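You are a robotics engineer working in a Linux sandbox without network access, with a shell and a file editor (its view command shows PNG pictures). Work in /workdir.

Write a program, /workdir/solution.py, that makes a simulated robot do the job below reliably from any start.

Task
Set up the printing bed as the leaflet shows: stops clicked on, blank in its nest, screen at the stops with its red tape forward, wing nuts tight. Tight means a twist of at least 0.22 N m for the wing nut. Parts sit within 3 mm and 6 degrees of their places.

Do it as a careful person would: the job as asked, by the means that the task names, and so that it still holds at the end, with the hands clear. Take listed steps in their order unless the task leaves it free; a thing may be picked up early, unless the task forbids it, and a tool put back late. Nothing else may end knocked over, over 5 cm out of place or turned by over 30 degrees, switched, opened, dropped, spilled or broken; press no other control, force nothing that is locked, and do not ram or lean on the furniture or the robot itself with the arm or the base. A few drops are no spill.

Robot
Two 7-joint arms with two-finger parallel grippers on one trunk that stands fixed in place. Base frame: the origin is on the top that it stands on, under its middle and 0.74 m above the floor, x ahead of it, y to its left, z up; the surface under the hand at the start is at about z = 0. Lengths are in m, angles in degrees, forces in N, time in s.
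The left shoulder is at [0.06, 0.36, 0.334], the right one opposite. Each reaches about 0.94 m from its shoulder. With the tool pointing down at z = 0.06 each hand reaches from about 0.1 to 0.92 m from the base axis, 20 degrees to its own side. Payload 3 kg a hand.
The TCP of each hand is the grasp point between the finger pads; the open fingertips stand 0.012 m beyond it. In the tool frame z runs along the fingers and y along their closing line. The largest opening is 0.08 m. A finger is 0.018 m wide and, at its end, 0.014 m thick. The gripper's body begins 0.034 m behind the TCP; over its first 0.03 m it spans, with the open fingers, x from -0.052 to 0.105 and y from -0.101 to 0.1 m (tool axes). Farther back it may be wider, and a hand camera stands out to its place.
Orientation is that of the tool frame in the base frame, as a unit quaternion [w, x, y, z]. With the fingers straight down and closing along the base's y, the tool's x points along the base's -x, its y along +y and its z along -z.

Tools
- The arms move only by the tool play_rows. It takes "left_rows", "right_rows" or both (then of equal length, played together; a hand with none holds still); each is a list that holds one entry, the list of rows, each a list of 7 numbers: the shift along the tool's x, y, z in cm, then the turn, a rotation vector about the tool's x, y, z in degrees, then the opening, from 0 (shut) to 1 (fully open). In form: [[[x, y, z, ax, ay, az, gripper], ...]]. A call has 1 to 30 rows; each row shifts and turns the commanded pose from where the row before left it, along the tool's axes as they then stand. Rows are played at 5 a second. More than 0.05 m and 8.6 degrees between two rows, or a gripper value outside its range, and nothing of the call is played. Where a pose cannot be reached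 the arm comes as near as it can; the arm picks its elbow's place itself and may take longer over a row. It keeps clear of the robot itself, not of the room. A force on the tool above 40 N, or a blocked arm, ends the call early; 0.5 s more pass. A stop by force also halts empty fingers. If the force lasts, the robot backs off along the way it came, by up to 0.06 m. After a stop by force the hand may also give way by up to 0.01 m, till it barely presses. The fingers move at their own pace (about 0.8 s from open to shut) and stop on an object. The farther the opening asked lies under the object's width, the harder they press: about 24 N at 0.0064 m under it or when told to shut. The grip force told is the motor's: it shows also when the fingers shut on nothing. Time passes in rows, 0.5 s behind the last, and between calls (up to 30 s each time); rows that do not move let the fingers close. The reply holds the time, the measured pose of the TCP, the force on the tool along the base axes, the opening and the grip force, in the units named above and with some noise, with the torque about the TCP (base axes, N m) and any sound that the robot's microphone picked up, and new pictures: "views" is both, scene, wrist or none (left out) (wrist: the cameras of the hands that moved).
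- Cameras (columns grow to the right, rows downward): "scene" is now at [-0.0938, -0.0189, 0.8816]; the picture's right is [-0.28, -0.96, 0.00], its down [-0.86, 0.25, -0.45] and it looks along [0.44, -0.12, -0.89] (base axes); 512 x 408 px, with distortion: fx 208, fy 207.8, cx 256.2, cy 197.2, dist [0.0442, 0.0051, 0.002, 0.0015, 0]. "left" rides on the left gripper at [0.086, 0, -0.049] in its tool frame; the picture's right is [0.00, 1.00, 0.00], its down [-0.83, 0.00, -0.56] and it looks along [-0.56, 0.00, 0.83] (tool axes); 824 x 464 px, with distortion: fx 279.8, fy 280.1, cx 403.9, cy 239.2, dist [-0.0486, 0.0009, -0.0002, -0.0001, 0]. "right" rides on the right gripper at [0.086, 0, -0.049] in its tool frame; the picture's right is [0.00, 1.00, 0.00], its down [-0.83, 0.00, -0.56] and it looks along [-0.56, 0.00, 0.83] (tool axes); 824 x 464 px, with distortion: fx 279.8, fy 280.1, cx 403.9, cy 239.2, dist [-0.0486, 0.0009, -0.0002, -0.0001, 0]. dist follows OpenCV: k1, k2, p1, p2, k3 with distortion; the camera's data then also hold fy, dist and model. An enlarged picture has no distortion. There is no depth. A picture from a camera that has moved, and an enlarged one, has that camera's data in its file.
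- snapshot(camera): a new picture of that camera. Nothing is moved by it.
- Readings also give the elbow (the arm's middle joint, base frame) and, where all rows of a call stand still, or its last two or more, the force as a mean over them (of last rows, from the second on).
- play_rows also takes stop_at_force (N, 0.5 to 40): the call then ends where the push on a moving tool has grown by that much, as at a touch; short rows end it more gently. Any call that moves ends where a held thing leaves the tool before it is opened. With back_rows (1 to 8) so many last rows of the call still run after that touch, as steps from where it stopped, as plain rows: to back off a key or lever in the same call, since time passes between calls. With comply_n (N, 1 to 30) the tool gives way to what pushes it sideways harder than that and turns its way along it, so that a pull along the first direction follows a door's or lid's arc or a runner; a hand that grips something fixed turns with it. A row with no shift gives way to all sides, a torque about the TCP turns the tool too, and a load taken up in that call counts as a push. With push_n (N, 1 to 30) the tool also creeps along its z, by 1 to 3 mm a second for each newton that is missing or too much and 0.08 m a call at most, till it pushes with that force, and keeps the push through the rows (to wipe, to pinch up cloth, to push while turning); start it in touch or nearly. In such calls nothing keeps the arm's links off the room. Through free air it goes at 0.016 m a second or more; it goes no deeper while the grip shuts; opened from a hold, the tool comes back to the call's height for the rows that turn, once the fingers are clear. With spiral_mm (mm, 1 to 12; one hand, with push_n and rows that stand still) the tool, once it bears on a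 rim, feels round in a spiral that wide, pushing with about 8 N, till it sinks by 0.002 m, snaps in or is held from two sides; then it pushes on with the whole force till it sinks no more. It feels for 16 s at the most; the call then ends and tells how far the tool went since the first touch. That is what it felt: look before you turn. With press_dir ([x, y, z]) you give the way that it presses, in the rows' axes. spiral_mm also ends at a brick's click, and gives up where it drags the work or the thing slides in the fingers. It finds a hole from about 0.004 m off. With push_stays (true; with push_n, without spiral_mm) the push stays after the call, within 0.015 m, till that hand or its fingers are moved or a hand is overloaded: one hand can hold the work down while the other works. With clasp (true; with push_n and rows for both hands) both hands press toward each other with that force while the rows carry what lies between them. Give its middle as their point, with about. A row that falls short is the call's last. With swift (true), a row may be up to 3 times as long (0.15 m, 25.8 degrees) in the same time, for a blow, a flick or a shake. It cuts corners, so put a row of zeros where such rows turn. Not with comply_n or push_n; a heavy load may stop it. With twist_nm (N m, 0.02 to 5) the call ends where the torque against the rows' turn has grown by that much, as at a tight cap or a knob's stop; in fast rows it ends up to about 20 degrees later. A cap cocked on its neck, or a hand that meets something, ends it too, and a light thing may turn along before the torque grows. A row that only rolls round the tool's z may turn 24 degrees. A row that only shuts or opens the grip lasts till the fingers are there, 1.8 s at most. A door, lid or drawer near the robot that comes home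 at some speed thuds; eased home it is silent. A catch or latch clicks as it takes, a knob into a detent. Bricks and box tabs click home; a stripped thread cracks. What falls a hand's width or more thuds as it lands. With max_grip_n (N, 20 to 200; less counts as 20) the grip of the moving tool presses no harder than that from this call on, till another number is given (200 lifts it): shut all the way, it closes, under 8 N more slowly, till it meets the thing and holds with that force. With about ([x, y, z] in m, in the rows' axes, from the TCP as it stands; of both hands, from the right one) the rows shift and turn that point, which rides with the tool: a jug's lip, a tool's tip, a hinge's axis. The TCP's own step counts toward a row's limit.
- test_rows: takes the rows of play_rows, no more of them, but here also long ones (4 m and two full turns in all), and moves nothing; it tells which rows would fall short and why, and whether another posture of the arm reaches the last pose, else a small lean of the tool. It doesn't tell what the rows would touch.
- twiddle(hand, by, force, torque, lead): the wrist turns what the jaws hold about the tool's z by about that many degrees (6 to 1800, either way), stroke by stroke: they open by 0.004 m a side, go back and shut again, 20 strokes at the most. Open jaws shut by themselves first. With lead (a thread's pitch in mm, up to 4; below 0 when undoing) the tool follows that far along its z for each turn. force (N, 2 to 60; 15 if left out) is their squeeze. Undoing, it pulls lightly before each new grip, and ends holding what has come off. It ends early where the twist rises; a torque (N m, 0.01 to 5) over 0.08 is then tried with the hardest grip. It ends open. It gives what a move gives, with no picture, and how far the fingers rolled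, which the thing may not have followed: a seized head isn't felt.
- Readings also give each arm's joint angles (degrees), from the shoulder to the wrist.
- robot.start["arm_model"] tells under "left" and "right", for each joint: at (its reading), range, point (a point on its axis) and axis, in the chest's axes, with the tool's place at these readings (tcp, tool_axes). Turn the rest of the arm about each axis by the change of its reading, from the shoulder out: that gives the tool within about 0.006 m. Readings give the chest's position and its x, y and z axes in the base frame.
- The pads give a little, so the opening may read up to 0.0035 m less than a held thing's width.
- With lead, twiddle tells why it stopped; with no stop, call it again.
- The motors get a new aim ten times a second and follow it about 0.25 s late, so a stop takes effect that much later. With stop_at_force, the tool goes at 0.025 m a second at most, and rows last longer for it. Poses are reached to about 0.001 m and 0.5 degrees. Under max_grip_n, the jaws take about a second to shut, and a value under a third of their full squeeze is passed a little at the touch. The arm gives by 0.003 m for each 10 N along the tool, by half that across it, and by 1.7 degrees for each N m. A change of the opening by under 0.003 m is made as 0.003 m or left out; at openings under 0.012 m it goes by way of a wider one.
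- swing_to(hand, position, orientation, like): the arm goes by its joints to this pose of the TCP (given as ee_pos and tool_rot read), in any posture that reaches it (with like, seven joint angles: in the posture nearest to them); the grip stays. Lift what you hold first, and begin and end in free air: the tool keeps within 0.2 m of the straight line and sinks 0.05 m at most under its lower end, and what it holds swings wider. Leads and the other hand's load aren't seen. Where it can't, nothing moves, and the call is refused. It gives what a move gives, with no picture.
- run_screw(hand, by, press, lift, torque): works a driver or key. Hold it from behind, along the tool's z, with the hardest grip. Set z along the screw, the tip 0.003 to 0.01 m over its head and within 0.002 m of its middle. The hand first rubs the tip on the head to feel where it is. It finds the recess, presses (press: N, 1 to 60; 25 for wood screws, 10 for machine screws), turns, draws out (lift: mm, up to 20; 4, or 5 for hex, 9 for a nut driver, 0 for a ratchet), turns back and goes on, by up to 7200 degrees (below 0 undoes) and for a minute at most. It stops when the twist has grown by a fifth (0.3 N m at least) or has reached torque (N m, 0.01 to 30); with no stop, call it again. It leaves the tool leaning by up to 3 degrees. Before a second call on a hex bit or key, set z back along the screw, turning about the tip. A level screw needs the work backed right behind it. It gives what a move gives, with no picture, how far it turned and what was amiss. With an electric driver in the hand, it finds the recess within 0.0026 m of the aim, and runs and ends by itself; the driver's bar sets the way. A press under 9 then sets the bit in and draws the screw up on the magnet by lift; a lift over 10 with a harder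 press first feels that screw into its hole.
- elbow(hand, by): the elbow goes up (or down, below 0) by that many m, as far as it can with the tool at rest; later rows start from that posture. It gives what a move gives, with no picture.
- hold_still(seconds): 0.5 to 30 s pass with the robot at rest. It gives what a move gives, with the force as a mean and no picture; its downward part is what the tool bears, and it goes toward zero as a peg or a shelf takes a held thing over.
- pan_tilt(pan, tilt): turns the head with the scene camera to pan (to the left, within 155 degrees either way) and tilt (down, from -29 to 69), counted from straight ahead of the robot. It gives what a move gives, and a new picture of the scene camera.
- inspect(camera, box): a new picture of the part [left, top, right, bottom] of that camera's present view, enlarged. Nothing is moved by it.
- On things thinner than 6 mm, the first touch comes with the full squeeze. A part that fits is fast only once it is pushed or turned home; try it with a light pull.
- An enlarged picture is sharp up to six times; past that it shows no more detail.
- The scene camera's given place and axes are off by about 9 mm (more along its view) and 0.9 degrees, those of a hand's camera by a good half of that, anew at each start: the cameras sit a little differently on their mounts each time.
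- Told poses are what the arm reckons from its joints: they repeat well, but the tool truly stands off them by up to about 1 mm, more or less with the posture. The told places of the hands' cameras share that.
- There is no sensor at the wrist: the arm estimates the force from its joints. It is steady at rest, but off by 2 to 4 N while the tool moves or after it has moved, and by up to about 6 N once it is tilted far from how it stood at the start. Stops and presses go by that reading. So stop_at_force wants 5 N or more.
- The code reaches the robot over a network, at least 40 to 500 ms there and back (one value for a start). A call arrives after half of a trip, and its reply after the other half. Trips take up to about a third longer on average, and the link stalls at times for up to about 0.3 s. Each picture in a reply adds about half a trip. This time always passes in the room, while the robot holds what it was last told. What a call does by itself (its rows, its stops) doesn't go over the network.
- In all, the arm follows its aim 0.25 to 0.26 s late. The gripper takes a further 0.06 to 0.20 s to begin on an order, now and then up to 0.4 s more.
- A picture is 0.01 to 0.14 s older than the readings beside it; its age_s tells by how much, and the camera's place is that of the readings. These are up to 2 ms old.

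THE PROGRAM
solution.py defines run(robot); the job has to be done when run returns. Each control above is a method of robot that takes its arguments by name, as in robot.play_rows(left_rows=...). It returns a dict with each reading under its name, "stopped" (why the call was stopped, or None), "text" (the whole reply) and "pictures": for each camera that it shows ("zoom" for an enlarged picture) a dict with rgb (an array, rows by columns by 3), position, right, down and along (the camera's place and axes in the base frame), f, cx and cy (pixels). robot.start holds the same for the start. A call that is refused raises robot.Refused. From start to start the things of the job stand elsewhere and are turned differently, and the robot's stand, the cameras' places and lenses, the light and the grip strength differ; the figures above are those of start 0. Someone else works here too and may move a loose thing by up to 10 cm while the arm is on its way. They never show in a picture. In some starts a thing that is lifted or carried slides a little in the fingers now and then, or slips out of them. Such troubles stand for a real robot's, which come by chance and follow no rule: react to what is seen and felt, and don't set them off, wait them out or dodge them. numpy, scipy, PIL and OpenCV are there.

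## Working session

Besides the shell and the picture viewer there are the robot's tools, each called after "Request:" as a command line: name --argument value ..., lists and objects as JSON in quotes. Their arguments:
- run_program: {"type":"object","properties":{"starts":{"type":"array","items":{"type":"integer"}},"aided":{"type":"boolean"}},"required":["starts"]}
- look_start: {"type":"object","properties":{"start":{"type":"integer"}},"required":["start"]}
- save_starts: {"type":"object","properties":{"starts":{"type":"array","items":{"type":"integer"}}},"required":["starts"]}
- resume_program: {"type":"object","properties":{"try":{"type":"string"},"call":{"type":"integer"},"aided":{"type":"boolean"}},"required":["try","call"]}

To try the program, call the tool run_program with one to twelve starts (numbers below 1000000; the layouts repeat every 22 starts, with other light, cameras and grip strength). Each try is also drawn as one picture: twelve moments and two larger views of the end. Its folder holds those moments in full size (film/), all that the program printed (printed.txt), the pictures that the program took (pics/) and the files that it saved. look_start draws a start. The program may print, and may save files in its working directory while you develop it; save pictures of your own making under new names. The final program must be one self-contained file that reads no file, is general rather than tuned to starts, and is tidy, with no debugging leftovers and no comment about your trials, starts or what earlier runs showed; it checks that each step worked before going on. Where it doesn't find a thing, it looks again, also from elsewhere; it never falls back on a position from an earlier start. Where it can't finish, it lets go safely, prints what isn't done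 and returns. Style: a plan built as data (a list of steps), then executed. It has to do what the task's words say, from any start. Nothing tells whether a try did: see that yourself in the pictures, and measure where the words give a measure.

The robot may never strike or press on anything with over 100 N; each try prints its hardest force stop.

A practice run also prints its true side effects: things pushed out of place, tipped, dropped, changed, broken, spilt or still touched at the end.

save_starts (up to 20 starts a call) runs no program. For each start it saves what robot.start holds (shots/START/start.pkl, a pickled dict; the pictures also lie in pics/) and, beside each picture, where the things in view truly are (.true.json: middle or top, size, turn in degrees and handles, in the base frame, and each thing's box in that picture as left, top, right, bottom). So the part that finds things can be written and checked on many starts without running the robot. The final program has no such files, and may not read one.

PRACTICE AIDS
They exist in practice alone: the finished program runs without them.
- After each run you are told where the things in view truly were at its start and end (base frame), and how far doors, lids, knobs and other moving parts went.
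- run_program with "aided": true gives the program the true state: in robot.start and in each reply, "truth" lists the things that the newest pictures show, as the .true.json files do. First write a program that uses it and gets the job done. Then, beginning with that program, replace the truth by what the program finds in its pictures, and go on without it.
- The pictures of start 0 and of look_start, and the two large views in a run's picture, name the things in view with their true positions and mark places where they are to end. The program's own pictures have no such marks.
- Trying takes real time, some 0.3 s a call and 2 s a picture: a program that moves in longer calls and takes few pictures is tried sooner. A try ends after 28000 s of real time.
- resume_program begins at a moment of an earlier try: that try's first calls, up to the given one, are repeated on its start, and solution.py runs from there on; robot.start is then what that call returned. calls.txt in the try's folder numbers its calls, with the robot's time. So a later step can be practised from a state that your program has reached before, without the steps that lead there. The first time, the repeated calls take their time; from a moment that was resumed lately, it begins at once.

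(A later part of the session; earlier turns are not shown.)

```bash
cd /workdir && f() { grep -v -e '  nut q' -e '  turn .*False False' -e 'shut 1[34]\.' -e 'torque grew' -e '>> ' $1 | cut -c1-${2:-190}; }; f runs/020_start4/trace.txt | awk '/TAKE/{f=1} f' | head -48; echo ......; f runs/020_start4/trace.txt | awk '/PLACE first wing/{f=1} f' | head -150 | grep -v -e '  bed q' -e recognise
```

```text
[  88.3 #53] TAKE left stop/0(456.6,108.1,0.0 y-0.0) q0.86 fit tool (456.6,108.1,19.5 y-120.0 p0)
[  98.0 #54]  swing right True (380.0,-360.0,600.0 y-0.0 p-20) [ -2 -23   2 100   0 123  -1] off plan 0.0
[ 101.0 #55]  swing left True (456.6,108.1,159.5 y-120.0 p0) [ 20   4  12 143  -2  33 -86] off plan 8.0
[ 102.8 #58]   recognise stop/0(454.9,106.8,0.0 y-0.0) q0.90
[ 102.8 #58]   located stop/0(454.9,106.7,0.0 y-0.0) q0.90 [('r stop', [343, 65, 10], 165, 0), ('r stop', [455, 108, 10], 148, 0), ('r stop', [349, 105, 10], -38, 0)]
[ 105.1 #60]   located stop/0(455.1,107.4,0.0 y-0.0) q0.83 [('r stop', [343, 65, 10], 165, 0), ('r stop', [455, 108, 10], 148, 0), ('r stop', [349, 105, 10], -38, 0)]
[ 109.9 #63]   shut 17.2 (454.5,107.2,19.6 y-120.0 p0) F [1.4 0.8 1.3]
[ 111.7 #65]   held q0.89 w17.2 [ 0.4  -0.73  0.52] [ 0.3   0.04 -0.  ] tilt -0.1
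[ 111.7 #65] PLACE side stop
[ 114.3 #66]  swing left True (366.6,-218.2,159.0 y176.9 p-0) [  53   30   10  103   -6   46 -117] off plan 2.0
[ 115.8 #69]   held q0.95 w17.2 [-0.1  -0.03  0.03] [-0.12 -0.03 -0.03] tilt -0.1
[ 115.8 #70]   bed q0.74 n857 (371.8,-114.1,-0.0 y86.9) [-0.41  0.95 -0.01] [0. 0. 0.]
[ 118.3 #72]   held q0.91 w17.2 [-0.02 -0.01 -0.01] [ 0.01 -0.13 -0.02] tilt -0.2
[ 118.3 #73]   bed q0.70 n1404 (372.2,-113.7,-0.3 y86.9) [ 0.35 -0.37 -0.29] [ 0.  0. -0.]
[ 122.7 #76]   stopped play_rows stopped in row 2 (left hand): the force on the tool changed by as much as was asked; the commanded pose now lies on the row's line
[ 124.8 #78]   stopped play_rows stopped in row 2 (left hand): the force on the tool changed by as much as was asked; the commanded pose now lies on the row's line
[ 124.8 #78]   lower False [ 0.05  0.01 13.33] [ 0.03  0.03 -0.21] F [0.  0.3 2.8]
[ 125.7 #80]   held q0.93 w17.2 [ 0.04  0.01 -0.1 ] [ 0.06 -0.4   0.  ] tilt -0.6
[ 125.7 #81]   bed q0.70 n1410 (372.1,-113.5,-0.4 y86.9) [ 0.21  0.07 -0.42] [ 0.    0.   -0.03]
[ 130.0 #84]   stopped play_rows stopped in row 2 (left hand): the force on the tool changed by as much as was asked; the commanded pose now lies on the row's line
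[ 132.1 #86]   stopped play_rows stopped in row 2 (left hand): the force on the tool changed by as much as was asked; the commanded pose now lies on the row's line
[ 132.1 #86]   lower False [-0.07  0.58 13.17] [ 0.06 -0.04  0.04] F [ 0.7  0.3 -0.6]
[ 133.1 #88]   held q0.92 w17.2 [ 0.05  0.02 -0.18] [ 0.11 -0.71 -0.01] tilt -1.3
[ 133.1 #89]   bed q0.69 n1412 (371.9,-113.5,-0.2 y86.9) [ 0.04  0.2  -0.16] [0.   0.   0.02]
[ 137.5 #92]   stopped play_rows stopped in row 2 (left hand): the force on the tool changed by as much as was asked; the commanded pose now lies on the row's line
[ 139.7 #94]   stopped play_rows stopped in row 1 (left hand): the force on the tool changed by as much as was asked; the commanded pose now lies on the row's line
[ 139.7 #94]   lower False [-0.19  0.49  7.09] [-0.05  0.3   0.03] F [-0.8  3.2  0.6]
[ 139.7 #94] TROUBLE the stop does not go in [('ng bed', [361, -112, 37], 86, 0), (' blank', [268, 155, 15], -105, 0), ('screen', [455, -428, 10], -82, 0), (' strap', [101, 59, 5], 28, 0), (
[ 139.7 #94] PLACE side stop
[ 143.3 #96]  swing left True (365.3,-217.2,158.8 y146.9 p-1) [  51   30   12  105   -9   45 -145] off plan 1.0
[ 144.8 #99]   held q0.87 w17.2 [ 0.12  0.   -0.06] [-0.01 -0.42  0.01] tilt -1.8
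[ 144.8 #100]   bed q0.81 n747 (372.1,-114.2,-0.2 y87.0) [-0.73 -0.23 -0.23] [0.   0.   0.04]
[ 147.2 #102]   held q0.89 w17.2 [ 0.05 -0.   -0.04] [-0.01 -0.2   0.  ] tilt -2.0
[ 147.2 #103]   bed q0.66 n1158 (372.1,-114.2,-0.6 y87.0) [ 0.01  0.08 -0.57] [0. 0. 0.]
[ 151.4 #106]   stopped play_rows stopped in row 2 (left hand): the force on the tool changed by as much as was asked; the commanded pose now lies on the row's line
[ 153.4 #108]   stopped play_rows stopped in row 2 (left hand): the force on the tool changed by as much as was asked; the commanded pose now lies on the row's line
[ 153.4 #108]   lower False [-0.11  0.38 13.01] [ 0.05 -0.09 -0.07] F [1.1 1.9 0.8]
[ 154.4 #110]   held q0.85 w17.2 [ 0.22  0.03 -0.14] [ 0.24 -3.21  0.02] tilt -5.2
[ 154.4 #111]   bed q0.67 n1150 (371.7,-114.1,-0.4 y86.9) [ 0.09  0.39 -0.44] [ 0.    0.   -0.08]
[ 156.5 #113]   held q0.86 w17.2 [-0.03 -0.01  0.02] [-0.06 -0.08 -0.  ] tilt -5.2
[ 156.5 #114]   bed q0.66 n1048 (371.9,-114.5,-0.6 y86.9) [-0.43 -0.2  -0.63] [ 0.    0.   -0.01]
[ 160.8 #117]   stopped play_rows stopped in row 2 (left hand): the force on the tool changed by as much as was asked; the commanded pose now lies on the row's line
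[ 162.9 #119]   stopped play_rows stopped in row 2 (left hand): the force on the tool changed by as much as was asked; the commanded pose now lies on the row's line
[ 162.9 #119]   lower False [ 0.03 -0.17 13.81] [ 0.27 -0.18 -0.03] F [ 0.1  0.5 -0.5]
[ 163.8 #121]   held q0.86 w17.2 [ 0.11 -0.   -0.21] [-0.03 -0.94  0.01] tilt -6.2
[ 163.8 #122]   bed q0.66 n1072 (371.9,-114.5,-0.8 y86.9) [-0.02 -0.07 -0.84] [0.   0.   0.03]
[ 168.1 #125]   stopped play_rows stopped in row 2 (left hand): the force on the tool changed by as much as was asked; the commanded pose now lies on the row's line
[ 170.2 #127]   stopped play_rows stopped in row 2 (left hand): the force on the tool changed by as much as was asked; the commanded pose now lies on the row's line
......
[ 572.5 #439] PLACE first wing nut
[ 575.7 #440]  swing left True (293.4,-169.9,195.3 y-122.7 p-1) [ 65  15   2 120  -2  45 -55] off plan 3.0
[ 577.1 #443]   held q0.68 w14.0 [-0.58 -0.09  0.4 ] [ 0.08 -0.1  -0.04] tilt -0.8
[ 579.8 #446]   held q0.69 w14.0 [-0.16  0.01  0.11] [ 0.02 -0.28 -0.01] tilt -1.0
[ 584.8 #450]   stopped play_rows stopped in row 1 (left hand): the force on the tool changed by as much as was asked; the commanded pose now lies on the row's line
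[ 587.1 #452]   stopped play_rows stopped in row 1 (left hand): the force on the tool changed by as much as was asked; the commanded pose now lies on the row's line
[ 587.1 #452]   lower False [-0.38  0.11 16.82] [-0.18 -0.01 -0.  ] F [-0.5  1.1  1. ]
[ 588.1 #454]   held q0.63 w14.0 [ 0.21  0.02 -0.27] [0.26 1.05 0.01] tilt 0.0
[ 593.1 #458]   stopped play_rows stopped in row 1 (left hand): the force on the tool changed by as much as was asked; the commanded pose now lies on the row's line
[ 595.2 #460]   stopped play_rows stopped in row 1 (left hand): the force on the tool changed by as much as was asked; the commanded pose now lies on the row's line
[ 595.2 #460]   lower False [-0.31  0.12 16.95] [ 0.11 -0.22 -0.17] F [-1.4  1.6  1.7]
[ 596.1 #462]   held q0.67 w14.0 [-0.24 -0.    0.14] [-0.07  0.08  0.02] tilt 0.1
[ 602.4 #467]   stopped play_rows stopped in row 4 (left hand): the force on the tool changed by as much as was asked; the commanded pose now lies on the row's line
[ 604.6 #469]   stopped play_rows stopped in row 2 (left hand): the force on the tool changed by as much as was asked; the commanded pose now lies on the row's line
[ 604.6 #469]   lower False [-0.55  0.28 16.69] [  0.1    0.18 -18.59] F [-1.2 -1.2  0.9]
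[ 604.6 #469] TROUBLE the wing nut does not go in [('ng bed', [361, -112, 37], 86, 0), (' blank', [373, -113, 24], -94, 0), ('screen', [372, -112, 38], 86, 0), (' strap', [299, -48, 53], 86,
[ 604.6 #469] PLACE first wing nut
[ 607.8 #471]  swing left True (290.5,-169.6,195.7 y-153.0 p0) [ 54  15  13 121  -5  44 -83] off plan 4.0
[ 609.3 #474]   held q0.69 w14.0 [-0.19  0.1   0.11] [-0.17  0.53  0.45] tilt 0.6
[ 612.0 #477]   held q0.66 w14.0 [ 0.28  0.03 -0.22] [ 0.12 -0.01 -0.04] tilt 0.6
[ 619.9 #483]   lower True [ 0.37 -0.8   7.98] [  0.02   0.17 -50.35] F [3.6 3.6 0.6]
[ 628.5 #486]  swing left True (290.9,-168.3,221.9 y-60.0 p0) [ 72  12  -5 120   2  48   5] off plan 3.0
[ 744.9 #572]   turn 180 True False 180 w 14.0 F [-0.1  3.5  0.1]
[ 766.5 #593]   turn 180 True False 180 w 14.0 F [-2.5  3.7  1.2]
[ 788.6 #614]   turn 180 True False 180 w 14.0 F [-0.7  3.3  0.4]
[ 810.0 #635]   turn 180 True False 180 w 13.2 F [-0.8  5.7  0.2]
[ 829.5 #653]   turn 202 True True 141 w 16.4 F [-0.6 -1.1 -1.6]
[ 833.4 #658]   confirm q0.68 [0.02 0.11 0.62] [0.02 0.22 0.27] [('ng nut', [225, -384, 8], -60, 90), ('ng nut', [290, -169, 68], 36, 0)]
[ 833.4 #658]  ways wing nut/1(232.5,-385.2,0.0 y-149.4) q0.61 {'rshunt': 10.8, 'lshunt': 7.8}
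[ 833.4 #658] TAKE left wing nut/1(232.5,-385.2,0.0 y-149.4) q0.61 shunt tool (230.4,-386.4,13.5 y-149.4 p0)
[ 837.6 #660] REFUSED swing_to it found no way there; nothing moved
[ 837.6 #660]  swing left False (230.4,-386.4,153.5 y-149.4 p0) [  40   19   27  121  -13   42 -107] off plan 56.0
[ 841.3 #661]  swing left True (380.0,360.0,600.0 y-0.0 p-20) [ -1 -23   1 100   0 123   0] off plan 1.0
[ 841.3 #662] REFUSED swing_to it found no way there; nothing moved
[ 841.3 #662]  swing left False (230.4,-386.4,153.5 y-149.4 p0) [ -1 -23   1 100   0 123   0] off plan 77.0
[ 841.3 #662] TROUBLE the left arm finds no way there [('ng bed', [360, -114, 37], 86, 0), (' blank', [371, -114, 24], -94, 0), ('screen', [371, -114, 38], 86, 0), (' strap', [298, -49, 53],
[ 841.3 #662]  ways wing nut/1(232.5,-385.2,0.0 y-149.4) q0.61 {'rshunt': 10.8, 'lshunt': 8.0}
[ 841.3 #662] TAKE left wing nut/1(232.5,-385.2,0.0 y-149.4) q0.61 shunt tool (228.8,-387.4,15.4 y-149.4 p15)
[ 846.0 #663]  swing left True (236.3,-382.9,155.4 y-149.4 p15) [ 56  52  26  73  -7  55 -73] off plan 2.0
[ 847.7 #668] TROUBLE the wing nut is not where it was [('ng bed', [360, -114, 37], 86, 0), (' blank', [371, -114, 24], -94, 0), ('screen', [371, -114, 38], 86, 0), (' strap', [298, -49, 53]
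[ 847.7 #668]  ways wing nut/1(224.2,-384.9,0.0 y-149.1) q0.52 {'rshunt': 11.1, 'lshunt': 8.0}
[ 847.7 #668] TAKE left wing nut/1(224.2,-384.9,0.0 y-149.1) q0.52 shunt tool (220.5,-387.2,15.4 y-149.1 p15)
[ 847.7 #669] REFUSED swing_to it found no way there; nothing moved
[ 847.7 #669]  swing left False (227.9,-382.7,155.4 y-149.1 p15) [ 56  52  26  73  -7  55 -73] off plan 11.0
[ 856.0 #670]  swing left True (380.0,360.0,600.0 y-0.0 p-20) [ -4 -23   3 100   1 123  -1] off plan 1.0
[ 856.0 #671] REFUSED swing_to it found no way there; nothing moved
[ 856.0 #671]  swing left False (227.9,-382.7,155.4 y-149.1 p15) [ -4 -23   3 100   1 123  -1] off plan 76.0
[ 856.0 #671] TROUBLE the left arm finds no way there [('ng bed', [360, -114, 37], 86, 0), (' blank', [371, -114, 24], -94, 0), ('screen', [371, -114, 38], 86, 0), (' strap', [298, -49, 53],
[ 856.0 #671]  ways wing nut/1(224.2,-384.9,0.0 y-149.1) q0.52 {'rshunt': 11.1, 'lshunt': 8.7}
[ 856.0 #671] TAKE left wing nut/1(224.2,-384.9,0.0 y-149.1) q0.52 shunt tool (221.0,-386.8,16.4 y30.9 p-30)
[ 859.7 #672]  swing left True (236.0,-377.9,156.4 y30.9 p-30) [64 47 10 78 28 53 84] off plan 1.0
[ 861.1 #675]   located wing nut/1(224.7,-385.6,0.0 y-148.8) q0.51 [('ng nut', [225, -384, 8], -60, 90), ('ng nut', [290, -169, 68], 36, 0)]
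[ 864.2 #677]   located wing nut/1(224.5,-385.4,0.0 y-148.6) q0.59 [('ng nut', [225, -384, 8], -60, 90), ('ng nut', [290, -169, 68], 36, 0)]
[ 869.3 #680]   shut 35.2 (221.6,-387.3,16.8 y31.8 p-30) F [0.4 1.4 0.3]
[ 871.0 #682]   held q0.61 w35.2 [-0.7  -0.33 -0.29] [ 0.66 -0.52 -0.35] tilt -0.4
[ 871.0 #682] PUT DOWN
[ 877.8 #683]  swing left True (485.9,116.0,157.0 y-60.0 p-30) [ 42  20  -8 117 -11  71 -20] off plan 3.0
[ 881.3 #688]   held q0.54 w35.2 [ 1.02 -0.03 -0.48] [ 0.06 -0.76 -0.17] tilt -1.1
[ 884.6 #690]   stopped play_rows stopped in row 2 (left hand): the force on the tool changed by as much as was asked; the commanded pose now lies on the row's line
[ 888.2 #692]  put wing nut/1(479.0,127.6,0.0 y120.5) q0.00 [('ng nut', [478, 126, 7], -149, 90), ('ng nut', [290, -169, 68], 36, 0)]
[ 888.2 #692]  ways wing nut/1(479.0,127.6,0.0 y120.5) q0.00 {'rright': 4.9, 'rshunt': 7.1, 'lright': 6.2, 'lshunt': 7.1}
[ 888.2 #692] TAKE right wing nut/1(479.0,127.6,0.0 y120.5) q0.00 right tool (477.6,130.0,16.5 y120.5 p-38)
[ 891.0 #693]  swing left True (380.0,360.0,600.0 y-0.0 p-20) [ -2 -23   2 100   0 123  -1] off plan 0.0
[ 893.9 #694]  swing right True (466.4,149.0,156.5 y120.5 p-38) [ 60  41   0  85 -33  77 -46] off plan 1.0
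[ 895.4 #697]   located wing nut/1(478.1,125.8,0.0 y122.5) q0.49 [('ng nut', [478, 126, 7], -149, 90), ('ng nut', [290, -169, 68], 36, 0)]
[ 898.2 #699]   located wing nut/1(477.6,125.5,0.0 y122.8) q0.42 [('ng nut', [478, 126, 7], -149, 90), ('ng nut', [290, -169, 68], 36, 0)]
[ 902.9 #702]   shut 34.0 (476.6,127.1,16.7 y122.6 p-38) F [0.4 0.2 5.9]
[ 904.8 #704]   held q0.63 w34.0 [ 0.29 -0.23  0.23] [0.36 0.   0.55] tilt -0.3
[ 904.8 #704] PUT DOWN
[ 911.1 #705]  swing right True (380.0,-360.0,600.0 y-0.0 p-20) [ -2 -23   2 100   0 123  -1] off plan 0.0
[ 915.0 #706]  swing right True (539.6,-446.1,158.7 y90.0 p27) [ -40   11   23  134   29   48 -129] off plan 3.0
[ 918.4 #711]   held q0.63 w34.0 [-0.23  0.    0.05] [ 0.06 -0.09  0.15] tilt -0.4
[ 924.5 #715]  put wing nut/0(539.9,-427.7,0.0 y89.1) q0.00 [('ng nut', [540, -428, 11], 160, 0), ('ng nut', [290, -169, 68], 36, 0)]
[ 924.5 #715]  ways wing nut/0(539.9,-427.7,0.0 y89.1) q0.00 {'rfit': 1.3, 'rshunt': 6.3}
[ 924.5 #715] TAKE right wing nut/0(539.9,-427.7,0.0 y89.1) q0.00 fit tool (539.9,-427.7,15.5 y-0.9 p0)
[ 928.8 #716]  swing right True (539.9,-427.7,155.5 y-0.9 p0) [ -7   6  -1 140   0  33  -7] off plan 2.0
[ 930.5 #719]   located wing nut/0(539.6,-429.4,0.0 y85.3) q0.41 [('ng nut', [540, -428, 11], 160, 0), ('ng nut', [290, -169, 68], 36, 0)]
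[ 936.5 #724] TROUBLE the wing nut is not where it was [('ng bed', [360, -114, 37], 86, 0), (' blank', [371, -114, 24], -94, 0), ('screen', [371, -114, 38], 86, 0), (' strap', [298, -49, 53]
[ 936.5 #724]  ways wing nut/0(539.6,-429.3,0.0 y86.0) q0.41 {'rfit': 1.4, 'rshunt': 6.4}
[ 936.5 #724] TAKE right wing nut/0(539.6,-429.3,0.0 y86.0) q0.41 fit tool (539.6,-429.3,15.5 y176.0 p0)
[ 943.7 #725]  swing right True (539.6,-429.3,155.5 y176.0 p0) [ -24    7   16  140   -4   33 -182] off plan 3.0
[ 945.1 #728]   located wing nut/0(539.3,-427.9,0.0 y83.7) q0.43 [('ng nut', [540, -428, 11], 160, 0), ('ng nut', [290, -169, 68], 36, 0)]
[ 948.3 #730]   located wing nut/0(539.7,-427.8,0.0 y82.6) q0.42 [('ng nut', [540, -428, 11], 160, 0), ('ng nut', [290, -169, 68], 36, 0)]
[ 955.0 #735] TROUBLE the wing nut sits badly in the fingers [('ng bed', [360, -114, 37], 86, 0), (' blank', [371, -114, 24], -94, 0), ('screen', [371, -114, 38], 86, 0), (' strap', [298, -4
[ 955.0 #735]   held q0.27 w13.2 [0. 0. 0.] [ 0. -0.  0.] tilt 0.0
[ 955.0 #735] PUT DOWN
[ 962.5 #736]  swing right True (539.6,-424.1,155.7 y90.0 p0) [ -6   6  -2 141   0  33 -98] off plan 3.0
[ 965.8 #741]   held q0.23 w13.2 [0. 0. 0.] [ 0. -0.  0.] tilt 0.0
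[ 973.0 #745]  put wing nut/0(540.0,-424.0,0.0 y0.1) q0.00 [('ng nut', [540, -424, 11], 67, 0), ('ng nut', [290, -169, 68], 36, 0)]
[ 973.0 #745]  ways wing nut/0(540.0,-424.0,0.0 y0.1) q0.00 {'rfit': 1.1, 'rshunt': 6.6}
[ 973.0 #745] TAKE right wing nut/0(540.0,-424.0,0.0 y0.1) q0.00 fit tool (540.0,-424.0,15.5 y90.1 p0)
[ 974.5 #746]  swing right True (540.0,-424.0,155.5 y90.1 p0) [ -4   6  -3 140   0  33 -98] off plan 2.0
[ 975.8 #749] TROUBLE the wing nut lies otherwise than it seemed [('ng bed', [360, -114, 37], 86, 0), (' blank', [371, -114, 24], -94, 0), ('screen', [371, -114, 38], 86, 0), (' strap', [298
[ 975.8 #749]  ways wing nut/0(539.9,-424.0,0.0 y157.6) q0.57 {'rfit': 1.2, 'rshunt': 6.7}
[ 975.8 #749] TAKE right wing nut/0(539.9,-424.0,0.0 y157.6) q0.57 fit tool (539.9,-424.0,15.5 y67.6 p0)
[ 979.5 #750]  swing right True (539.9,-424.0,155.5 y67.6 p0) [ -9   6   2 140  -1  33 -74] off plan 0.0
[ 980.9 #753]   located wing nut/0(540.0,-424.3,0.0 y157.0) q0.64 [('ng nut', [540, -424, 11], 67, 0), ('ng nut', [290, -169, 68], 36, 0)]
[ 983.8 #755]   located wing nut/0(539.9,-424.4,0.0 y156.9) q0.67 [('ng nut', [540, -424, 11], 67, 0), ('ng nut', [290, -169, 68], 36, 0)]
[ 990.5 #760]   held q0.63 w14.0 [ 1.02 -0.8  -0.73] [ 0.88 -0.29 -0.65] tilt -0.1
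[ 990.5 #760] PLACE second wing nut
[ 993.9 #761]  swing right True (295.9,-48.8,194.4 y116.0 p-0) [ 43 -13  11 156   4  38 -66] off plan 1.0
[ 995.4 #764]   held q0.64 w14.0 [-0.41 -0.05  0.3 ] [-0.47 -0.18  0.32] tilt -0.3
[ 998.1 #767]   held q0.57 w14.0 [-0.26  0.16  0.14] [ 0.04  0.48 -0.48] tilt 0.2
[1001.2 #770]   held q0.63 w14.0 [ 0.18  0.02 -0.12] [ 0.01  0.08 -0.03] tilt 0.3
[1006.5 #774]   stopped play_rows stopped in row 1 (right hand): the force on the tool changed by as much as was asked; the commanded pose now lies on the row's lin
[1008.5 #776]   stopped play_rows stopped in row 1 (right hand): the force on the tool changed by as much as was asked; the commanded pose now lies on the row's lin
[1008.5 #776]   lower False [ 0.   -0.39 17.23] [-0.11  0.09 -0.12] F [0.  1.1 0.6]
[1009.5 #778]   held q0.59 w14.0 [-0.24 -0.    0.08] [-0.22  0.37  0.  ] tilt 0.6
[1014.8 #782]   stopped play_rows stopped in row 1 (right hand): the force on the tool changed by as much as was asked; the commanded pose now lies on the row's lin
[1016.9 #784]   stopped play_rows stopped in row 1 (right hand): the force on the tool changed by as much as was asked; the commanded pose now lies on the row's lin
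[1016.9 #784]   lower False [ 0.36  0.   16.99] [-0.16 -0.12  0.06] F [0.2 0.3 2.9]
[1017.8 #786]   held q0.60 w14.0 [-0.08  0.01  0.02] [-0.04  0.21  0.03] tilt 0.9
[1023.1 #790]   stopped play_rows stopped in row 1 (right hand): the force on the tool changed by as much as was asked; the commanded pose now lies on the row's lin
[1025.2 #792]   stopped play_rows stopped in row 1 (right hand): the force on the tool changed by as much as was asked; the commanded pose now lies on the row's lin
[1025.2 #792]   lower False [-0.47 -0.04 16.85] [ 0.05 -0.16  0.06] F [-1.3 -1.9  1.2]
[1025.2 #792] TROUBLE the wing nut does not go in [('ng bed', [360, -114, 37], 86, 0), (' blank', [371, -114, 24], -94, 0), ('screen', [371, -114, 38], 86, 0), (' strap', [298, -49, 53], 86,
[1025.2 #792] PLACE second wing nut
[1028.7 #794]  swing right True (298.3,-48.3,194.8 y145.7 p1) [ 44 -13   9 156   5  37 -97] off plan 3.0
[1030.2 #797]   held q0.72 w14.0 [-0.04 -0.13 -0.1 ] [-0.34  0.97  0.38] tilt 1.8
[1032.8 #800]   held q0.70 w14.0 [-0.21  0.07  0.11] [-0.01 -0.17 -0.28] tilt 1.6
[1041.5 #806]   stopped play_rows stopped in row 4 (right hand): the force on the tool changed by as much as was asked; the commanded pose now lies on the row's lin
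[1042.5 #807]   lower True [ 0.56 -0.13  7.56] [  0.09  -0.28 -49.84] F [ 1.3 -9.5 -0.2]
[1049.3 #810]  swing right True (297.6,-48.5,222.0 y150.0 p0) [ 49 -17   4 155   2  42 -99] off plan 1.0
[1173.9 #903]   turn 180 True False 180 w 14.0 F [-7.9  3.1  1.4]
```

```bash
cd /workdir && for n in 0 1 3 4; do echo == $n; grep -e '  nut q' runs/020_start$n/trace.txt | awk 'NR%5==1' | cut -c1-110; grep -e 'turn .* True True' -e 'lower ' runs/020_start$n/trace.txt | cut -c1-110; done; grep -B6 -A3 -e 'passed its limit' runs/020_start[01]/trace.txt | cut -c1-220
```

```text
== 0
[ 414.0 #327]   nut q0.73 (-60.0,79.2,64.5 y-171.1) lag -1 [  22   11   15  145   -7   25 -106] [('ng nut', [4
[ 466.6 #362]   nut q0.75 (-59.8,79.0,62.3 y150.7) lag 1 [  15   17   21  144  -17   21 -100] [('ng nut', [421
[ 517.1 #397]   nut q0.64 (-59.7,78.9,60.0 y-8.4) lag 22 [ 15  18  21 143 -18  22 -98] [('ng nut', [421, -71, 
[ 582.0 #456]   nut q0.61 (-59.6,79.2,58.9 y103.7) lag 2 [  18   13   19  144  -10   24 -104] [('ng nut', [421
[ 747.7 #579]   nut q0.63 (58.6,77.8,62.1 y120.7) lag 1 [ 64  39  -8 102   8  40  -7] [('ng nut', [421, -190, 
[ 796.8 #614]   nut q0.67 (58.5,76.7,59.9 y-57.3) lag 3 [ 64  39  -7 102   7  39  -8] [('ng nut', [420, -190, 
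[ 882.5 #696]   nut q0.58 (58.2,76.2,57.4 y145.4) lag 25 [ 63  39  -7 102   6  39  -8] [('ng nut', [420, -190,
[ 115.2 #76]   lower True [0.04 0.   1.65] [-0.04 -0.12 -0.16] F [-0.1 -2.1  0.8]
[ 154.2 #109]   lower True [-0.16  0.19  2.52] [-0.19 -0.19  0.4 ] F [-1.1 -2.5  1.7]
[ 189.2 #142]   lower True [0.35 0.13 1.6 ] [ 0.15 -0.31 -0.11] F [-0.1 -0.1  2.1]
[ 229.1 #179]   lower True [ 0.5  -0.05  0.06] [-0.    0.02 -0.27] F [ 1.1 -3.   0.7]
[ 262.0 #210]   lower True [ 0.16 -0.11 -0.07] [ 0.18 -0.19 -0.11] F [-1.1 -2.8 -0.1]
[ 294.3 #238]   lower True [-0.43  0.29 -0.07] [-0.    0.06  0.48] F [-0.8 -2.1  1.7]
[ 331.4 #268]   lower True [0.07 0.64 0.21] [ 0.02  0.03 -0.03] F [ 4.  -1.   4.4]
[ 402.5 #319]   lower True [0.47 0.08 8.1 ] [  0.15  -0.12 -49.93] F [-0.7 -2.1 -0.5]
[ 571.0 #446]   turn 204 True True 107 w 16.9 F [ 0.1 -1.9 -0.5]
[ 591.3 #464]   turn 134 True True 46 w 17.8 F [ 0.9 -1.4 -0.8]
[ 706.6 #550]   lower True [-0.63 -0.21  8.56] [  0.07   0.55 -49.93] F [ 4.5 -3.8  2. ]
[ 892.1 #706]   turn 205 True True 82 w 16.9 F [ 0.4 -4.8  1.4]
== 1
[ 491.9 #344]   nut q0.73 (-59.6,78.0,64.1 y-169.0) lag -2 [  18   12   19  144   -9   25 -105] [('ng nut', [4
[ 549.5 #379]   nut q0.72 (-59.4,77.7,61.9 y150.7) lag 1 [ 11  17  25 143 -19  22 -98] [('ng nut', [422, -71, 
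[ 604.4 #414]   nut q0.70 (-58.8,78.4,59.4 y-26.2) lag 4 [  9  18  26 143 -21  22 -97] [('ng nut', [422, -71, 
[ 785.7 #547]   nut q0.67 (59.7,76.7,63.8 y-172.3) lag -2 [ 62  36  -5 102   5  42  24] [('ng nut', [423, -72,
[ 843.2 #582]   nut q0.67 (58.9,75.8,61.9 y150.8) lag 1 [ 60  39  -3 102   3  40  26] [('ng nut', [423, -71, 6
[ 898.2 #617]   nut q0.64 (58.8,75.8,59.2 y-28.1) lag 2 [ 58  39  -1 102   1  39  26] [('ng nut', [423, -71, 6
[ 127.5 #75]   lower True [-0.18 -0.27  1.31] [0.05 0.23 0.18] F [-0.7  0.   0.5]
[ 172.1 #108]   lower True [-0.36 -0.42  1.02] [-0.19 -0.06 -0.11] F [ 2.5  0.9 -0.5]
[ 212.5 #140]   lower True [-0.15 -0.41  1.58] [-0.06 -0.42 -0.17] F [-0.6 -5.   2.1]
[ 255.0 #173]   lower True [0.61 0.19 0.08] [-0.07 -0.08 -0.01] F [-0.2  0.8  3.9]
[ 291.7 #203]   lower True [ 0.09  0.03 -0.22] [-0.34  0.17 -0.01] F [-0.2 -1.8 -1. ]
[ 331.1 #232]   lower False [-0.05  0.09  7.81] [ 0.08  0.27 -0.37] F [ 0.6  0.5 -1.3]
[ 339.9 #240]   lower False [ 0.05 -0.22  8.23] [ 0.33  0.11 -0.27] F [-1.   1.  -1.1]
[ 349.5 #248]   lower True [ 0.14 -0.43  0.3 ] [ 0.15  0.01 -0.26] F [-5.5 -2.6  6.2]
[ 386.4 #277]   lower True [-0.32 -0.52  1.25] [ 0.04 -0.05 -0.22] F [-4.   1.8  0. ]
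[ 479.5 #336]   lower True [0.15 0.55 6.73] [ -0.15   0.1  -46.9 ] F [ 1.1  0.4 -1.6]
[ 681.4 #477]   turn 182 True True 131 w 15.7 F [-3.1  2.3  0.5]
[ 758.8 #528]   lower False [-0.28 -0.15 16.93] [ 0.11 -0.06 -0.2 ] F [ 0.9  1.2 -0.2]
[ 770.9 #538]   lower True [0.11 0.82 7.52] [  0.07  -0.03 -49.93] F [-4.5  0.5  2.3]
[ 987.0 #693]   turn 204 True True 118 w 17.1 F [0.3 0.6 2. ]
== 3
[ 598.6 #369]   nut q0.72 (-59.4,79.0,64.2 y9.4) lag -1 [  20   12   17  144   -8   25 -105] [('ng nut', [421,
[ 661.0 #404]   nut q0.78 (-59.0,79.4,62.2 y-29.7) lag 1 [ 12  17  24 143 -19  22 -98] [('ng nut', [422, -70, 
[ 720.2 #439]   nut q0.73 (-58.8,79.7,59.6 y150.3) lag 0 [  5  19  29 143 -24  22 -94] [('ng nut', [422, -71, 
[ 909.8 #566]   nut q0.69 (59.5,78.1,63.6 y163.5) lag 2 [ 62  36  -5 102   5  43  24] [('ng nut', [422, -72, 6
[ 968.4 #601]   nut q0.61 (59.8,77.5,61.1 y-29.3) lag 0 [ 63  39  -6 101   6  40  23] [('ng nut', [422, -72, 6
[1027.6 #636]   nut q0.65 (60.7,75.2,58.8 y151.0) lag 1 [ 60  39  -2 101   2  40  26] [('ng nut', [421, -73, 6
[ 144.1 #78]   lower True [-0.    0.02  1.45] [-0.   -0.22 -0.31] F [-2.2 -1.4  1.6]
[ 195.7 #114]   lower True [-0.62  0.28  1.19] [-0.17  0.07  0.19] F [ 0.9 -0.3  1.4]
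[ 254.5 #154]   lower True [0.21 0.41 4.37] [ 0.06  0.24 -0.22] F [-0.8 -0.5  1.3]
[ 304.5 #189]   lower True [0.26 0.48 0.16] [0.25 0.02 0.04] F [ 0.1 -1.1  1.5]
[ 347.2 #221]   lower True [ 0.49 -0.16  0.06] [-0.07 -0.11 -0.05] F [-1.4 -1.4  2.9]
[ 394.1 #251]   lower True [0.23 0.24 0.54] [ 0.08 -0.08  0.07] F [-0.7 -1.5  6.3]
[ 440.1 #279]   lower True [-0.29  0.41  0.33] [-0.07  0.06 -0.09] F [ 1.4 -0.6  3. ]
[ 584.9 #361]   lower True [0.16 0.34 7.2 ] [  0.12  -0.14 -49.71] F [-0.2  0.7  1. ]
[ 804.6 #502]   turn 204 True True 130 w 17.6 F [ 0.  -0.1  0.7]
[ 893.9 #557]   lower True [0.1  0.57 6.57] [  0.17   0.01 -48.18] F [-1.1  1.1 -1.1]
[1099.0 #693]   turn 183 True True 142 w 16.3 F [ 0.4 -0.1  0.3]
== 4
[ 632.0 #491]   nut q0.60 (-59.2,77.5,64.0 y-18.8) lag 2 [ 70  25  -3 122   2  34   5] [('ng nut', [291, -168,
[ 684.4 #526]   nut q0.76 (-59.5,77.5,61.2 y-57.2) lag 0 [ 71  29  -4 121   4  31   4] [('ng nut', [291, -168,
[ 749.0 #575]   nut q0.76 (-59.9,78.3,58.9 y123.4) lag 0 [ 70  28  -3 121   3  30   5] [('ng nut', [290, -169,
[1052.8 #815]   nut q0.60 (60.0,77.2,64.1 y102.1) lag 2 [ 48   2   5 158  -1  20 -97] [('ng nut', [297, -49, 7
[1104.3 #850]   nut q0.69 (59.8,77.0,61.3 y-27.4) lag 0 [ 38   8  13 157  -7  15 -92] [('ng nut', [298, -49, 7
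[1156.6 #885]   nut q0.70 (60.0,77.0,58.8 y152.6) lag 0 [ 31   9  19 157 -12  15 -89] [('ng nut', [298, -48, 7
[ 124.8 #78]   lower False [ 0.05  0.01 13.33] [ 0.03  0.03 -0.21] F [0.  0.3 2.8]
[ 132.1 #86]   lower False [-0.07  0.58 13.17] [ 0.06 -0.04  0.04] F [ 0.7  0.3 -0.6]
[ 139.7 #94]   lower False [-0.19  0.49  7.09] [-0.05  0.3   0.03] F [-0.8  3.2  0.6]
[ 153.4 #108]   lower False [-0.11  0.38 13.01] [ 0.05 -0.09 -0.07] F [1.1 1.9 0.8]
[ 162.9 #119]   lower False [ 0.03 -0.17 13.81] [ 0.27 -0.18 -0.03] F [ 0.1  0.5 -0.5]
[ 170.2 #127]   lower False [-0.55  0.19 13.63] [-0.09  0.27 -0.07] F [-1.2  2.  -0.3]
[ 222.2 #162]   lower True [ 0.4  -0.08  1.57] [-0.11  0.   -0.32] F [-0.4  2.8  0.1]
[ 261.7 #195]   lower True [ 0.34 -0.26  1.69] [ 0.07 -0.22 -0.11] F [-0.4  0.1  2.7]
[ 296.5 #227]   lower True [ 0.04 -0.6   2.64] [ 0.37 -0.17 -0.35] F [2.1 0.8 4. ]
[ 331.7 #259]   lower True [-0.2   0.3   0.25] [-0.07  0.28 -0.2 ] F [-1.9 -2.5  6.4]
[ 367.0 #289]   lower True [ 0.78  0.35 -0.2 ] [-0.1  -0.15 -0.27] F [-0.1 -0.2  3.6]
[ 437.0 #344]   lower True [-0.02  0.08 -0.47] [-0.09  0.01  0.06] F [ 1.6 -3.9  0.8]
[ 505.1 #394]   lower True [ 0.3  -0.44  0.05] [-0.05  0.04  0.09] F [ 0.6 -4.1  6.9]
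[ 587.1 #452]   lower False [-0.38  0.11 16.82] [-0.18 -0.01 -0.  ] F [-0.5  1.1  1. ]
[ 595.2 #460]   lower False [-0.31  0.12 16.95] [ 0.11 -0.22 -0.17] F [-1.4  1.6  1.7]
[ 604.6 #469]   lower False [-0.55  0.28 16.69] [  0.1    0.18 -18.59] F [-1.2 -1.2  0.9]
[ 619.9 #483]   lower True [ 0.37 -0.8   7.98] [  0.02   0.17 -50.35] F [3.6 3.6 0.6]
[ 829.5 #653]   turn 202 True True 141 w 16.4 F [-0.6 -1.1 -1.6]
[1008.5 #776]   lower False [ 0.   -0.39 17.23] [-0.11  0.09 -0.12] F [0.  1.1 0.6]
[1016.9 #784]   lower False [ 0.36  0.   16.99] [-0.16 -0.12  0.06] F [0.2 0.3 2.9]
[1025.2 #792]   lower False [-0.47 -0.04 16.85] [ 0.05 -0.16  0.06] F [-1.3 -1.9  1.2]
[1042.5 #807]   lower True [ 0.56 -0.13  7.56] [  0.09  -0.28 -49.84] F [ 1.3 -9.5 -0.2]
[1257.0 #977]   turn 213 True True 98 w 16.0 F [ 4.7 -0.1  2.1]
runs/020_start0/trace.txt-[ 108.9 #69]   held q0.93 w17.3 [-0.05  0.01  0.05] [0.   0.02 0.01] tilt 0.3
runs/020_start0/trace.txt-[ 108.9 #70]   bed q0.79 n830 (343.3,-130.0,0.8 y-89.7) [0.63 0.81 0.76] [0.   0.   0.33]
runs/020_start0/trace.txt-[ 111.1 #72]   held q0.92 w17.3 [ 0.04 -0.04 -0.04] [ 0.07 -0.01  0.  ] tilt 0.3
runs/020_start0/trace.txt-[ 111.1 #73]   bed q0.77 n1370 (343.0,-129.8,0.8 y-89.7) [-0.14 -0.27  0.83] [ 0.  0. -0.]
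runs/020_start0/trace.txt-[ 115.2 #76]   lower True [0.04 0.   1.65] [-0.04 -0.12 -0.16] F [-0.1 -2.1  0.8]
runs/020_start0/trace.txt-[ 119.0 #79]   shut 0.0 (342.8,-25.0,64.7 y0.5 p0) F [ 0.4 -2.  -0.4]
runs/020_start0/trace.txt:[ 121.1 #81]   stopped play_rows stopped in row 1 (right hand): the force on the tool passed its limit at 40 N (the readings are from after the stop); the commande
runs/020_start0/trace.txt-[ 121.1 #81]    heard: snap
runs/020_start0/trace.txt-[ 122.0 #82]   click heard: snap
runs/020_start0/trace.txt-[ 123.0 #85]   bed q0.80 n1224 (343.1,-130.0,0.8 y-89.7) [0.11 0.06 0.79] [ 0.    0.   -0.02]
--
runs/020_start1/trace.txt-[ 245.7 #163]  swing right True (342.0,-128.7,141.4 y90.2 p-0) [ 37  -8   2 162   1  26 -52] off plan 2.0
runs/020_start1/trace.txt-[ 247.5 #166]   held q0.91 w53.9 [-0.03 -0.07 -0.02] [-0.14 -0.03  0.03] tilt -0.1
runs/020_start1/trace.txt-[ 247.5 #167]   bed q0.73 n519 (343.4,-130.5,-0.2 y-90.0) [ 2.05  1.37 -0.19] [ 0.    0.   -0.36]
runs/020_start1/trace.txt-[ 250.3 #169]   held q0.94 w53.9 [0.06 0.   0.03] [-0.   -0.01 -0.01] tilt -0.1
runs/020_start1/trace.txt-[ 250.3 #170]   bed q0.60 n1342 (343.5,-130.5,-0.3 y-90.0) [ 0.02  0.1  -0.25] [ 0.    0.   -0.05]
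runs/020_start1/trace.txt-[ 255.0 #173]   lower True [0.61 0.19 0.08] [-0.07 -0.08 -0.01] F [-0.2  0.8  3.9]
runs/020_start1/trace.txt:[ 256.2 #174]   stopped play_rows stopped in row 1 (right hand): the force on the tool passed its limit at 40 N (the readings are from after the stop); the commande
runs/020_start1/trace.txt-[ 257.6 #177]   bed q0.74 n1642 (343.7,-130.4,-0.2 y-90.0) [-0.13  0.17 -0.2 ] [ 0.    0.   -0.01]
runs/020_start1/trace.txt-[ 257.6 #177]   confirm q0.96 [0.24 0.   0.28] [-0.07  0.04 -0.04] [(' blank', [343, -130, 24], -90, 0)]
runs/020_start1/trace.txt-[ 257.6 #177] >> done: blank
```

```bash
cd /workdir && awk '/PLACE first wing/{f=1} /done: first wing/{f=0} f' runs/020_start0/trace.txt | grep -v 'shut 1[34]\.' | cut -c1-170 | tail -42; for n in 1 3 4; do echo == $n; grep -B9 -e 'turn .* True True' runs/020_start$n/trace.txt | grep -v shut | cut -c1-100; done
```

```text
[ 414.0 #327]   nut q0.73 (-60.0,79.2,64.5 y-171.1) lag -1 [  22   11   15  145   -7   25 -106] [('ng nut', [421, -70, 74], -171, 0)]
[ 421.3 #331]   turn 39 False False 39 w 14.3 F [-2.5 -4.7  0.4]
[ 425.2 #334]   nut q0.70 (-60.0,79.1,64.3 y149.5) lag 0 [  14   17   22  144  -17   22 -100] [('ng nut', [421, -70, 74], 150, 0)]
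[ 430.6 #338]   turn 180 False False 180 w 13.3 F [-1.1 -1.6 -0.2]
[ 434.7 #341]   nut q0.68 (-60.0,79.1,63.7 y-8.6) lag 22 [  15   17   21  144  -16   22 -100] [('ng nut', [421, -70, 74], -9, 0)]
[ 440.9 #345]   turn 202 False False 202 w 14.3 F [-4.3 -0.6 -0.6]
[ 444.8 #348]   nut q0.77 (-60.1,78.9,63.1 y149.6) lag 0 [  16   16   20  144  -16   21 -100] [('ng nut', [421, -70, 73], 150, 0)]
[ 451.5 #352]   turn 180 False False 180 w 13.9 F [-1.2 -2.1  2.1]
[ 455.7 #355]   nut q0.73 (-59.9,78.8,62.6 y-30.2) lag 0 [ 15  17  22 143 -17  22 -99] [('ng nut', [421, -70, 73], -30, 0)]
[ 462.6 #359]   turn 180 False False 180 w 13.9 F [-0.6 -2.1  2.9]
[ 466.6 #362]   nut q0.75 (-59.8,79.0,62.3 y150.7) lag 1 [  15   17   21  144  -17   21 -100] [('ng nut', [421, -70, 72], 151, 0)]
[ 472.0 #366]   turn 181 False False 181 w 14.3 F [-3.3 -1.8 -0.1]
[ 475.9 #369]   nut q0.75 (-59.9,79.1,61.9 y-28.3) lag 2 [ 14  17  22 143 -17  22 -99] [('ng nut', [421, -70, 72], -28, 0)]
[ 481.6 #373]   turn 182 False False 182 w 13.3 F [-0.4 -4.3 -0.5]
[ 485.5 #376]   nut q0.69 (-59.8,79.0,61.0 y171.2) lag 21 [  15   17   21  144  -16   21 -100] [('ng nut', [421, -70, 71], 171, 0)]
[ 491.6 #380]   turn 201 False False 201 w 13.5 F [-1.9 -1.3 -0.4]
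[ 495.5 #383]   nut q0.69 (-59.6,79.2,60.6 y-9.4) lag 21 [ 13  17  23 143 -18  22 -98] [('ng nut', [421, -71, 71], -10, 0)]
[ 502.4 #387]   turn 201 False False 201 w 13.3 F [-1.2 -3.   1. ]
[ 506.3 #390]   nut q0.71 (-59.6,79.2,60.0 y171.7) lag 22 [ 14  17  22 144 -18  21 -98] [('ng nut', [421, -71, 70], 172, 0)]
[ 513.2 #394]   turn 202 False False 202 w 13.3 F [-0.2 -1.8 -1. ]
[ 517.1 #397]   nut q0.64 (-59.7,78.9,60.0 y-8.4) lag 22 [ 15  18  21 143 -18  22 -98] [('ng nut', [421, -71, 70], -8, 0)]
[ 523.2 #401]   turn 202 False False 202 w 13.9 F [-3.9 -1.8  2.6]
[ 527.5 #404]   nut q0.76 (-59.2,79.3,59.5 y150.4) lag 1 [ 13  17  23 144 -19  21 -98] [('ng nut', [421, -71, 69], 151, 0)]
[ 533.0 #408]   turn 181 False False 181 w 13.3 F [-0.7 -1.4  0.4]
[ 537.0 #411]   nut q0.63 (-59.3,79.3,58.7 y-8.4) lag 22 [ 14  18  22 143 -17  22 -99] [('ng nut', [421, -71, 69], -9, 0)]
[ 555.5 #431]   turn 202 True False 202 w 13.3 F [ 0.3 -2.6 -0.8]
[ 559.5 #434]   nut q0.66 (-59.4,78.7,58.0 y173.6) lag 24 [ 13  18  23 143 -19  21 -97] [('ng nut', [421, -71, 68], 173, 0)]
[ 571.0 #446]   turn 204 True True 107 w 16.9 F [ 0.1 -1.9 -0.5]
[ 572.5 #448]   nut q0.61 (-58.1,78.2,58.8 y101.8) lag 35 [ 31  16   7 144  -6  20 -23] [('ng nut', [421, -71, 68], 103, 0)]
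[ 574.0 #449] TROUBLE the right hand was held up [('ng bed', [355, -131, 37], -90, 0), (' blank', [344, -130, 24], -90, 0), ('screen', [343, -131, 38], -90, 0), (' strap'
[ 574.0 #449]   confirm q0.61 [-0.86 -1.12  1.12] [ 0.02 -0.   -4.99] [('ng nut', [202, -206, 8], -52, 90), ('ng nut', [421, -71, 68], 103, 0)]
[ 574.0 #449] >> first wing nut: the right hand was held up
[ 578.8 #451]  swing right True (421.1,-72.1,215.8 y150.0 p0) [  18   -5   21  143    3   42 -114] off plan 4.0
[ 580.0 #454]   bed q0.73 n913 (343.4,-130.8,-0.1 y-90.0) [ 0.43  0.38 -0.1 ] [ 0.    0.   -0.17]
[ 582.0 #456]   nut q0.61 (-59.6,79.2,58.9 y103.7) lag 2 [  18   13   19  144  -10   24 -104] [('ng nut', [421, -71, 68], 103, 0)]
[ 589.0 #462]   stopped play_rows stopped in row 1 (right hand): the torque grew by the amount asked; the commanded pose is now the measured one
[ 590.0 #463]   stopped play_rows stopped in row 1 (right hand): the torque grew by the amount asked; the commanded pose is now the measured one
[ 591.3 #464]   stopped play_rows stopped in row 1 (right hand): the torque grew by the amount asked; the commanded pose is now the measured one
[ 591.3 #464]   turn 134 True True 46 w 17.8 F [ 0.9 -1.4 -0.8]
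[ 592.8 #466]   nut q0.59 (-59.3,78.1,58.6 y95.0) lag 37 [ 35  16   3 144  -2  20 -17] [('ng nut', [422, -71, 68], 96, 0)]
[ 594.5 #469]   bed q0.55 n2019 (344.4,-130.7,-0.3 y-89.8) [-0.12  0.96 -0.28] [0.  0.  0.2]
[ 594.5 #469]   confirm q0.62 [-0.55 -0.69  0.8 ] [0.39 0.15 0.25] [('ng nut', [202, -206, 8], -52, 90), ('ng nut', [422, -71, 68], 96, 0)]
== 1
[ 611.2 #418]   turn 184 False False 184 w 14.2 F [-2.6  1.  -0.5]
[ 615.6 #421]   nut q0.74 (-58.9,78.4,58.8 y151.4) lag 1 [  9  18  26 143 -21  21 -96] [('ng nut', [
[ 635.6 #439]   turn 181 True False 180 w 14.2 F [-2.4  3.4  2. ]
[ 640.7 #442]   nut q0.72 (-58.9,78.6,58.4 y-27.0) lag 2 [  9  18  26 143 -22  22 -96] [('ng nut', [
[ 661.1 #460]   turn 183 True False 180 w 13.9 F [-3.6  1.2  0.9]
[ 666.2 #463]   nut q0.48 (-58.6,79.2,58.0 y152.0) lag 0 [ 10  18  25 143 -21  21 -97] [('ng nut', [
[ 681.4 #477]   turn 182 True True 131 w 15.7 F [-3.1  2.3  0.5]
--
[ 919.5 #635]   turn 182 True False 180 w 14.2 F [-0.1 -1.4 -1.8]
[ 924.5 #638]   nut q0.62 (58.4,76.3,58.6 y152.4) lag 0 [ 58  39  -1 102   1  40  26] [('ng nut', [4
[ 943.9 #656]   turn 182 True False 180 w 14.2 F [ 4.8 -7.5  0.9]
[ 948.6 #659]   nut q0.58 (58.2,76.4,58.2 y-27.2) lag 1 [ 57  39   0 102   1  39  26] [('ng nut', [4
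[ 968.0 #677]   turn 182 True False 180 w 13.3 F [-0.4 -0.4  1.7]
[ 972.2 #680]   nut q0.60 (58.1,76.0,58.1 y174.9) lag 22 [ 56  39   1 101  -1  40  27] [('ng nut', [
[ 987.0 #693]   turn 204 True True 118 w 17.1 F [0.3 0.6 2. ]
== 3
[ 728.4 #443]   turn 180 False False 180 w 14.1 F [-3.5  4.6  3.8]
[ 733.4 #446]   nut q0.74 (-58.7,79.7,59.1 y-29.5) lag 0 [  4  19  30 143 -25  22 -93] [('ng nut', [
[ 755.1 #464]   turn 180 True False 180 w 14.1 F [-5.3  0.8  1.1]
[ 760.1 #467]   nut q0.75 (-57.9,80.2,58.6 y151.6) lag 1 [  3  19  31 143 -26  22 -92] [('ng nut', [
[ 782.0 #485]   turn 181 True False 180 w 13.2 F [-2.2  4.   0.6]
[ 786.6 #488]   nut q0.62 (-57.8,79.7,57.8 y-5.7) lag 22 [  2  19  32 143 -27  23 -92] [('ng nut', [
[ 804.6 #502]   turn 204 True True 130 w 17.6 F [ 0.  -0.1  0.7]
--
[1022.9 #633]   turn 180 False False 181 w 14.1 F [ 2.9 -0.3  1.8]
[1027.6 #636]   nut q0.65 (60.7,75.2,58.8 y151.0) lag 1 [ 60  39  -2 101   2  40  26] [('ng nut', [4
[1049.3 #654]   turn 180 True False 180 w 14.1 F [ 2.3 -2.3  0.9]
[1053.8 #657]   nut q0.64 (60.4,75.1,58.4 y-28.4) lag 1 [ 60  39  -3 102   3  39  26] [('ng nut', [4
[1075.5 #675]   turn 181 True False 180 w 14.1 F [ 2.5 -4.1  0.8]
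[1080.4 #678]   nut q0.60 (60.5,75.1,57.9 y153.3) lag 2 [ 60  39  -3 102   2  39  26] [('ng nut', [4
[1099.0 #693]   turn 183 True True 142 w 16.3 F [ 0.4 -0.1  0.3]
== 4
[ 766.5 #593]   turn 180 True False 180 w 14.0 F [-2.5  3.7  1.2]
[ 771.0 #596]   nut q0.74 (-60.2,78.4,58.1 y-56.5) lag 0 [ 69  29  -2 121   2  30   5] [('ng nut', [
[ 788.6 #614]   turn 180 True False 180 w 14.0 F [-0.7  3.3  0.4]
[ 792.7 #617]   nut q0.74 (-60.3,78.6,57.7 y123.6) lag 0 [ 70  29  -4 121   4  31   4] [('ng nut', [
[ 810.0 #635]   turn 180 True False 180 w 13.2 F [-0.8  5.7  0.2]
[ 814.1 #638]   nut q0.66 (-60.4,78.8,57.6 y-34.7) lag 22 [ 71  29  -4 121   3  31   4] [('ng nut', 
[ 829.5 #653]   turn 202 True True 141 w 16.4 F [-0.6 -1.1 -1.6]
--
[1248.3 #969]   stopped play_rows stopped in row 1 (right hand): the torque grew by the amount asked
[1249.4 #970]   stopped play_rows stopped in row 1 (right hand): the torque grew by the amount asked
[1250.5 #971]   stopped play_rows stopped in row 1 (right hand): the torque grew by the amount asked
[1251.6 #972]   stopped play_rows stopped in row 1 (right hand): the torque grew by the amount asked
[1252.7 #973]   stopped play_rows stopped in row 1 (right hand): the torque grew by the amount asked
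[1253.7 #974]   stopped play_rows stopped in row 1 (right hand): the torque grew by the amount asked
[1254.8 #975]   stopped play_rows stopped in row 1 (right hand): the torque grew by the amount asked
[1255.9 #976]   stopped play_rows stopped in row 1 (right hand): the torque grew by the amount asked
[1257.0 #977]   stopped play_rows stopped in row 1 (right hand): the torque grew by the amount asked
[1257.0 #977]   turn 213 True True 98 w 16.0 F [ 4.7 -0.1  2.1]
```

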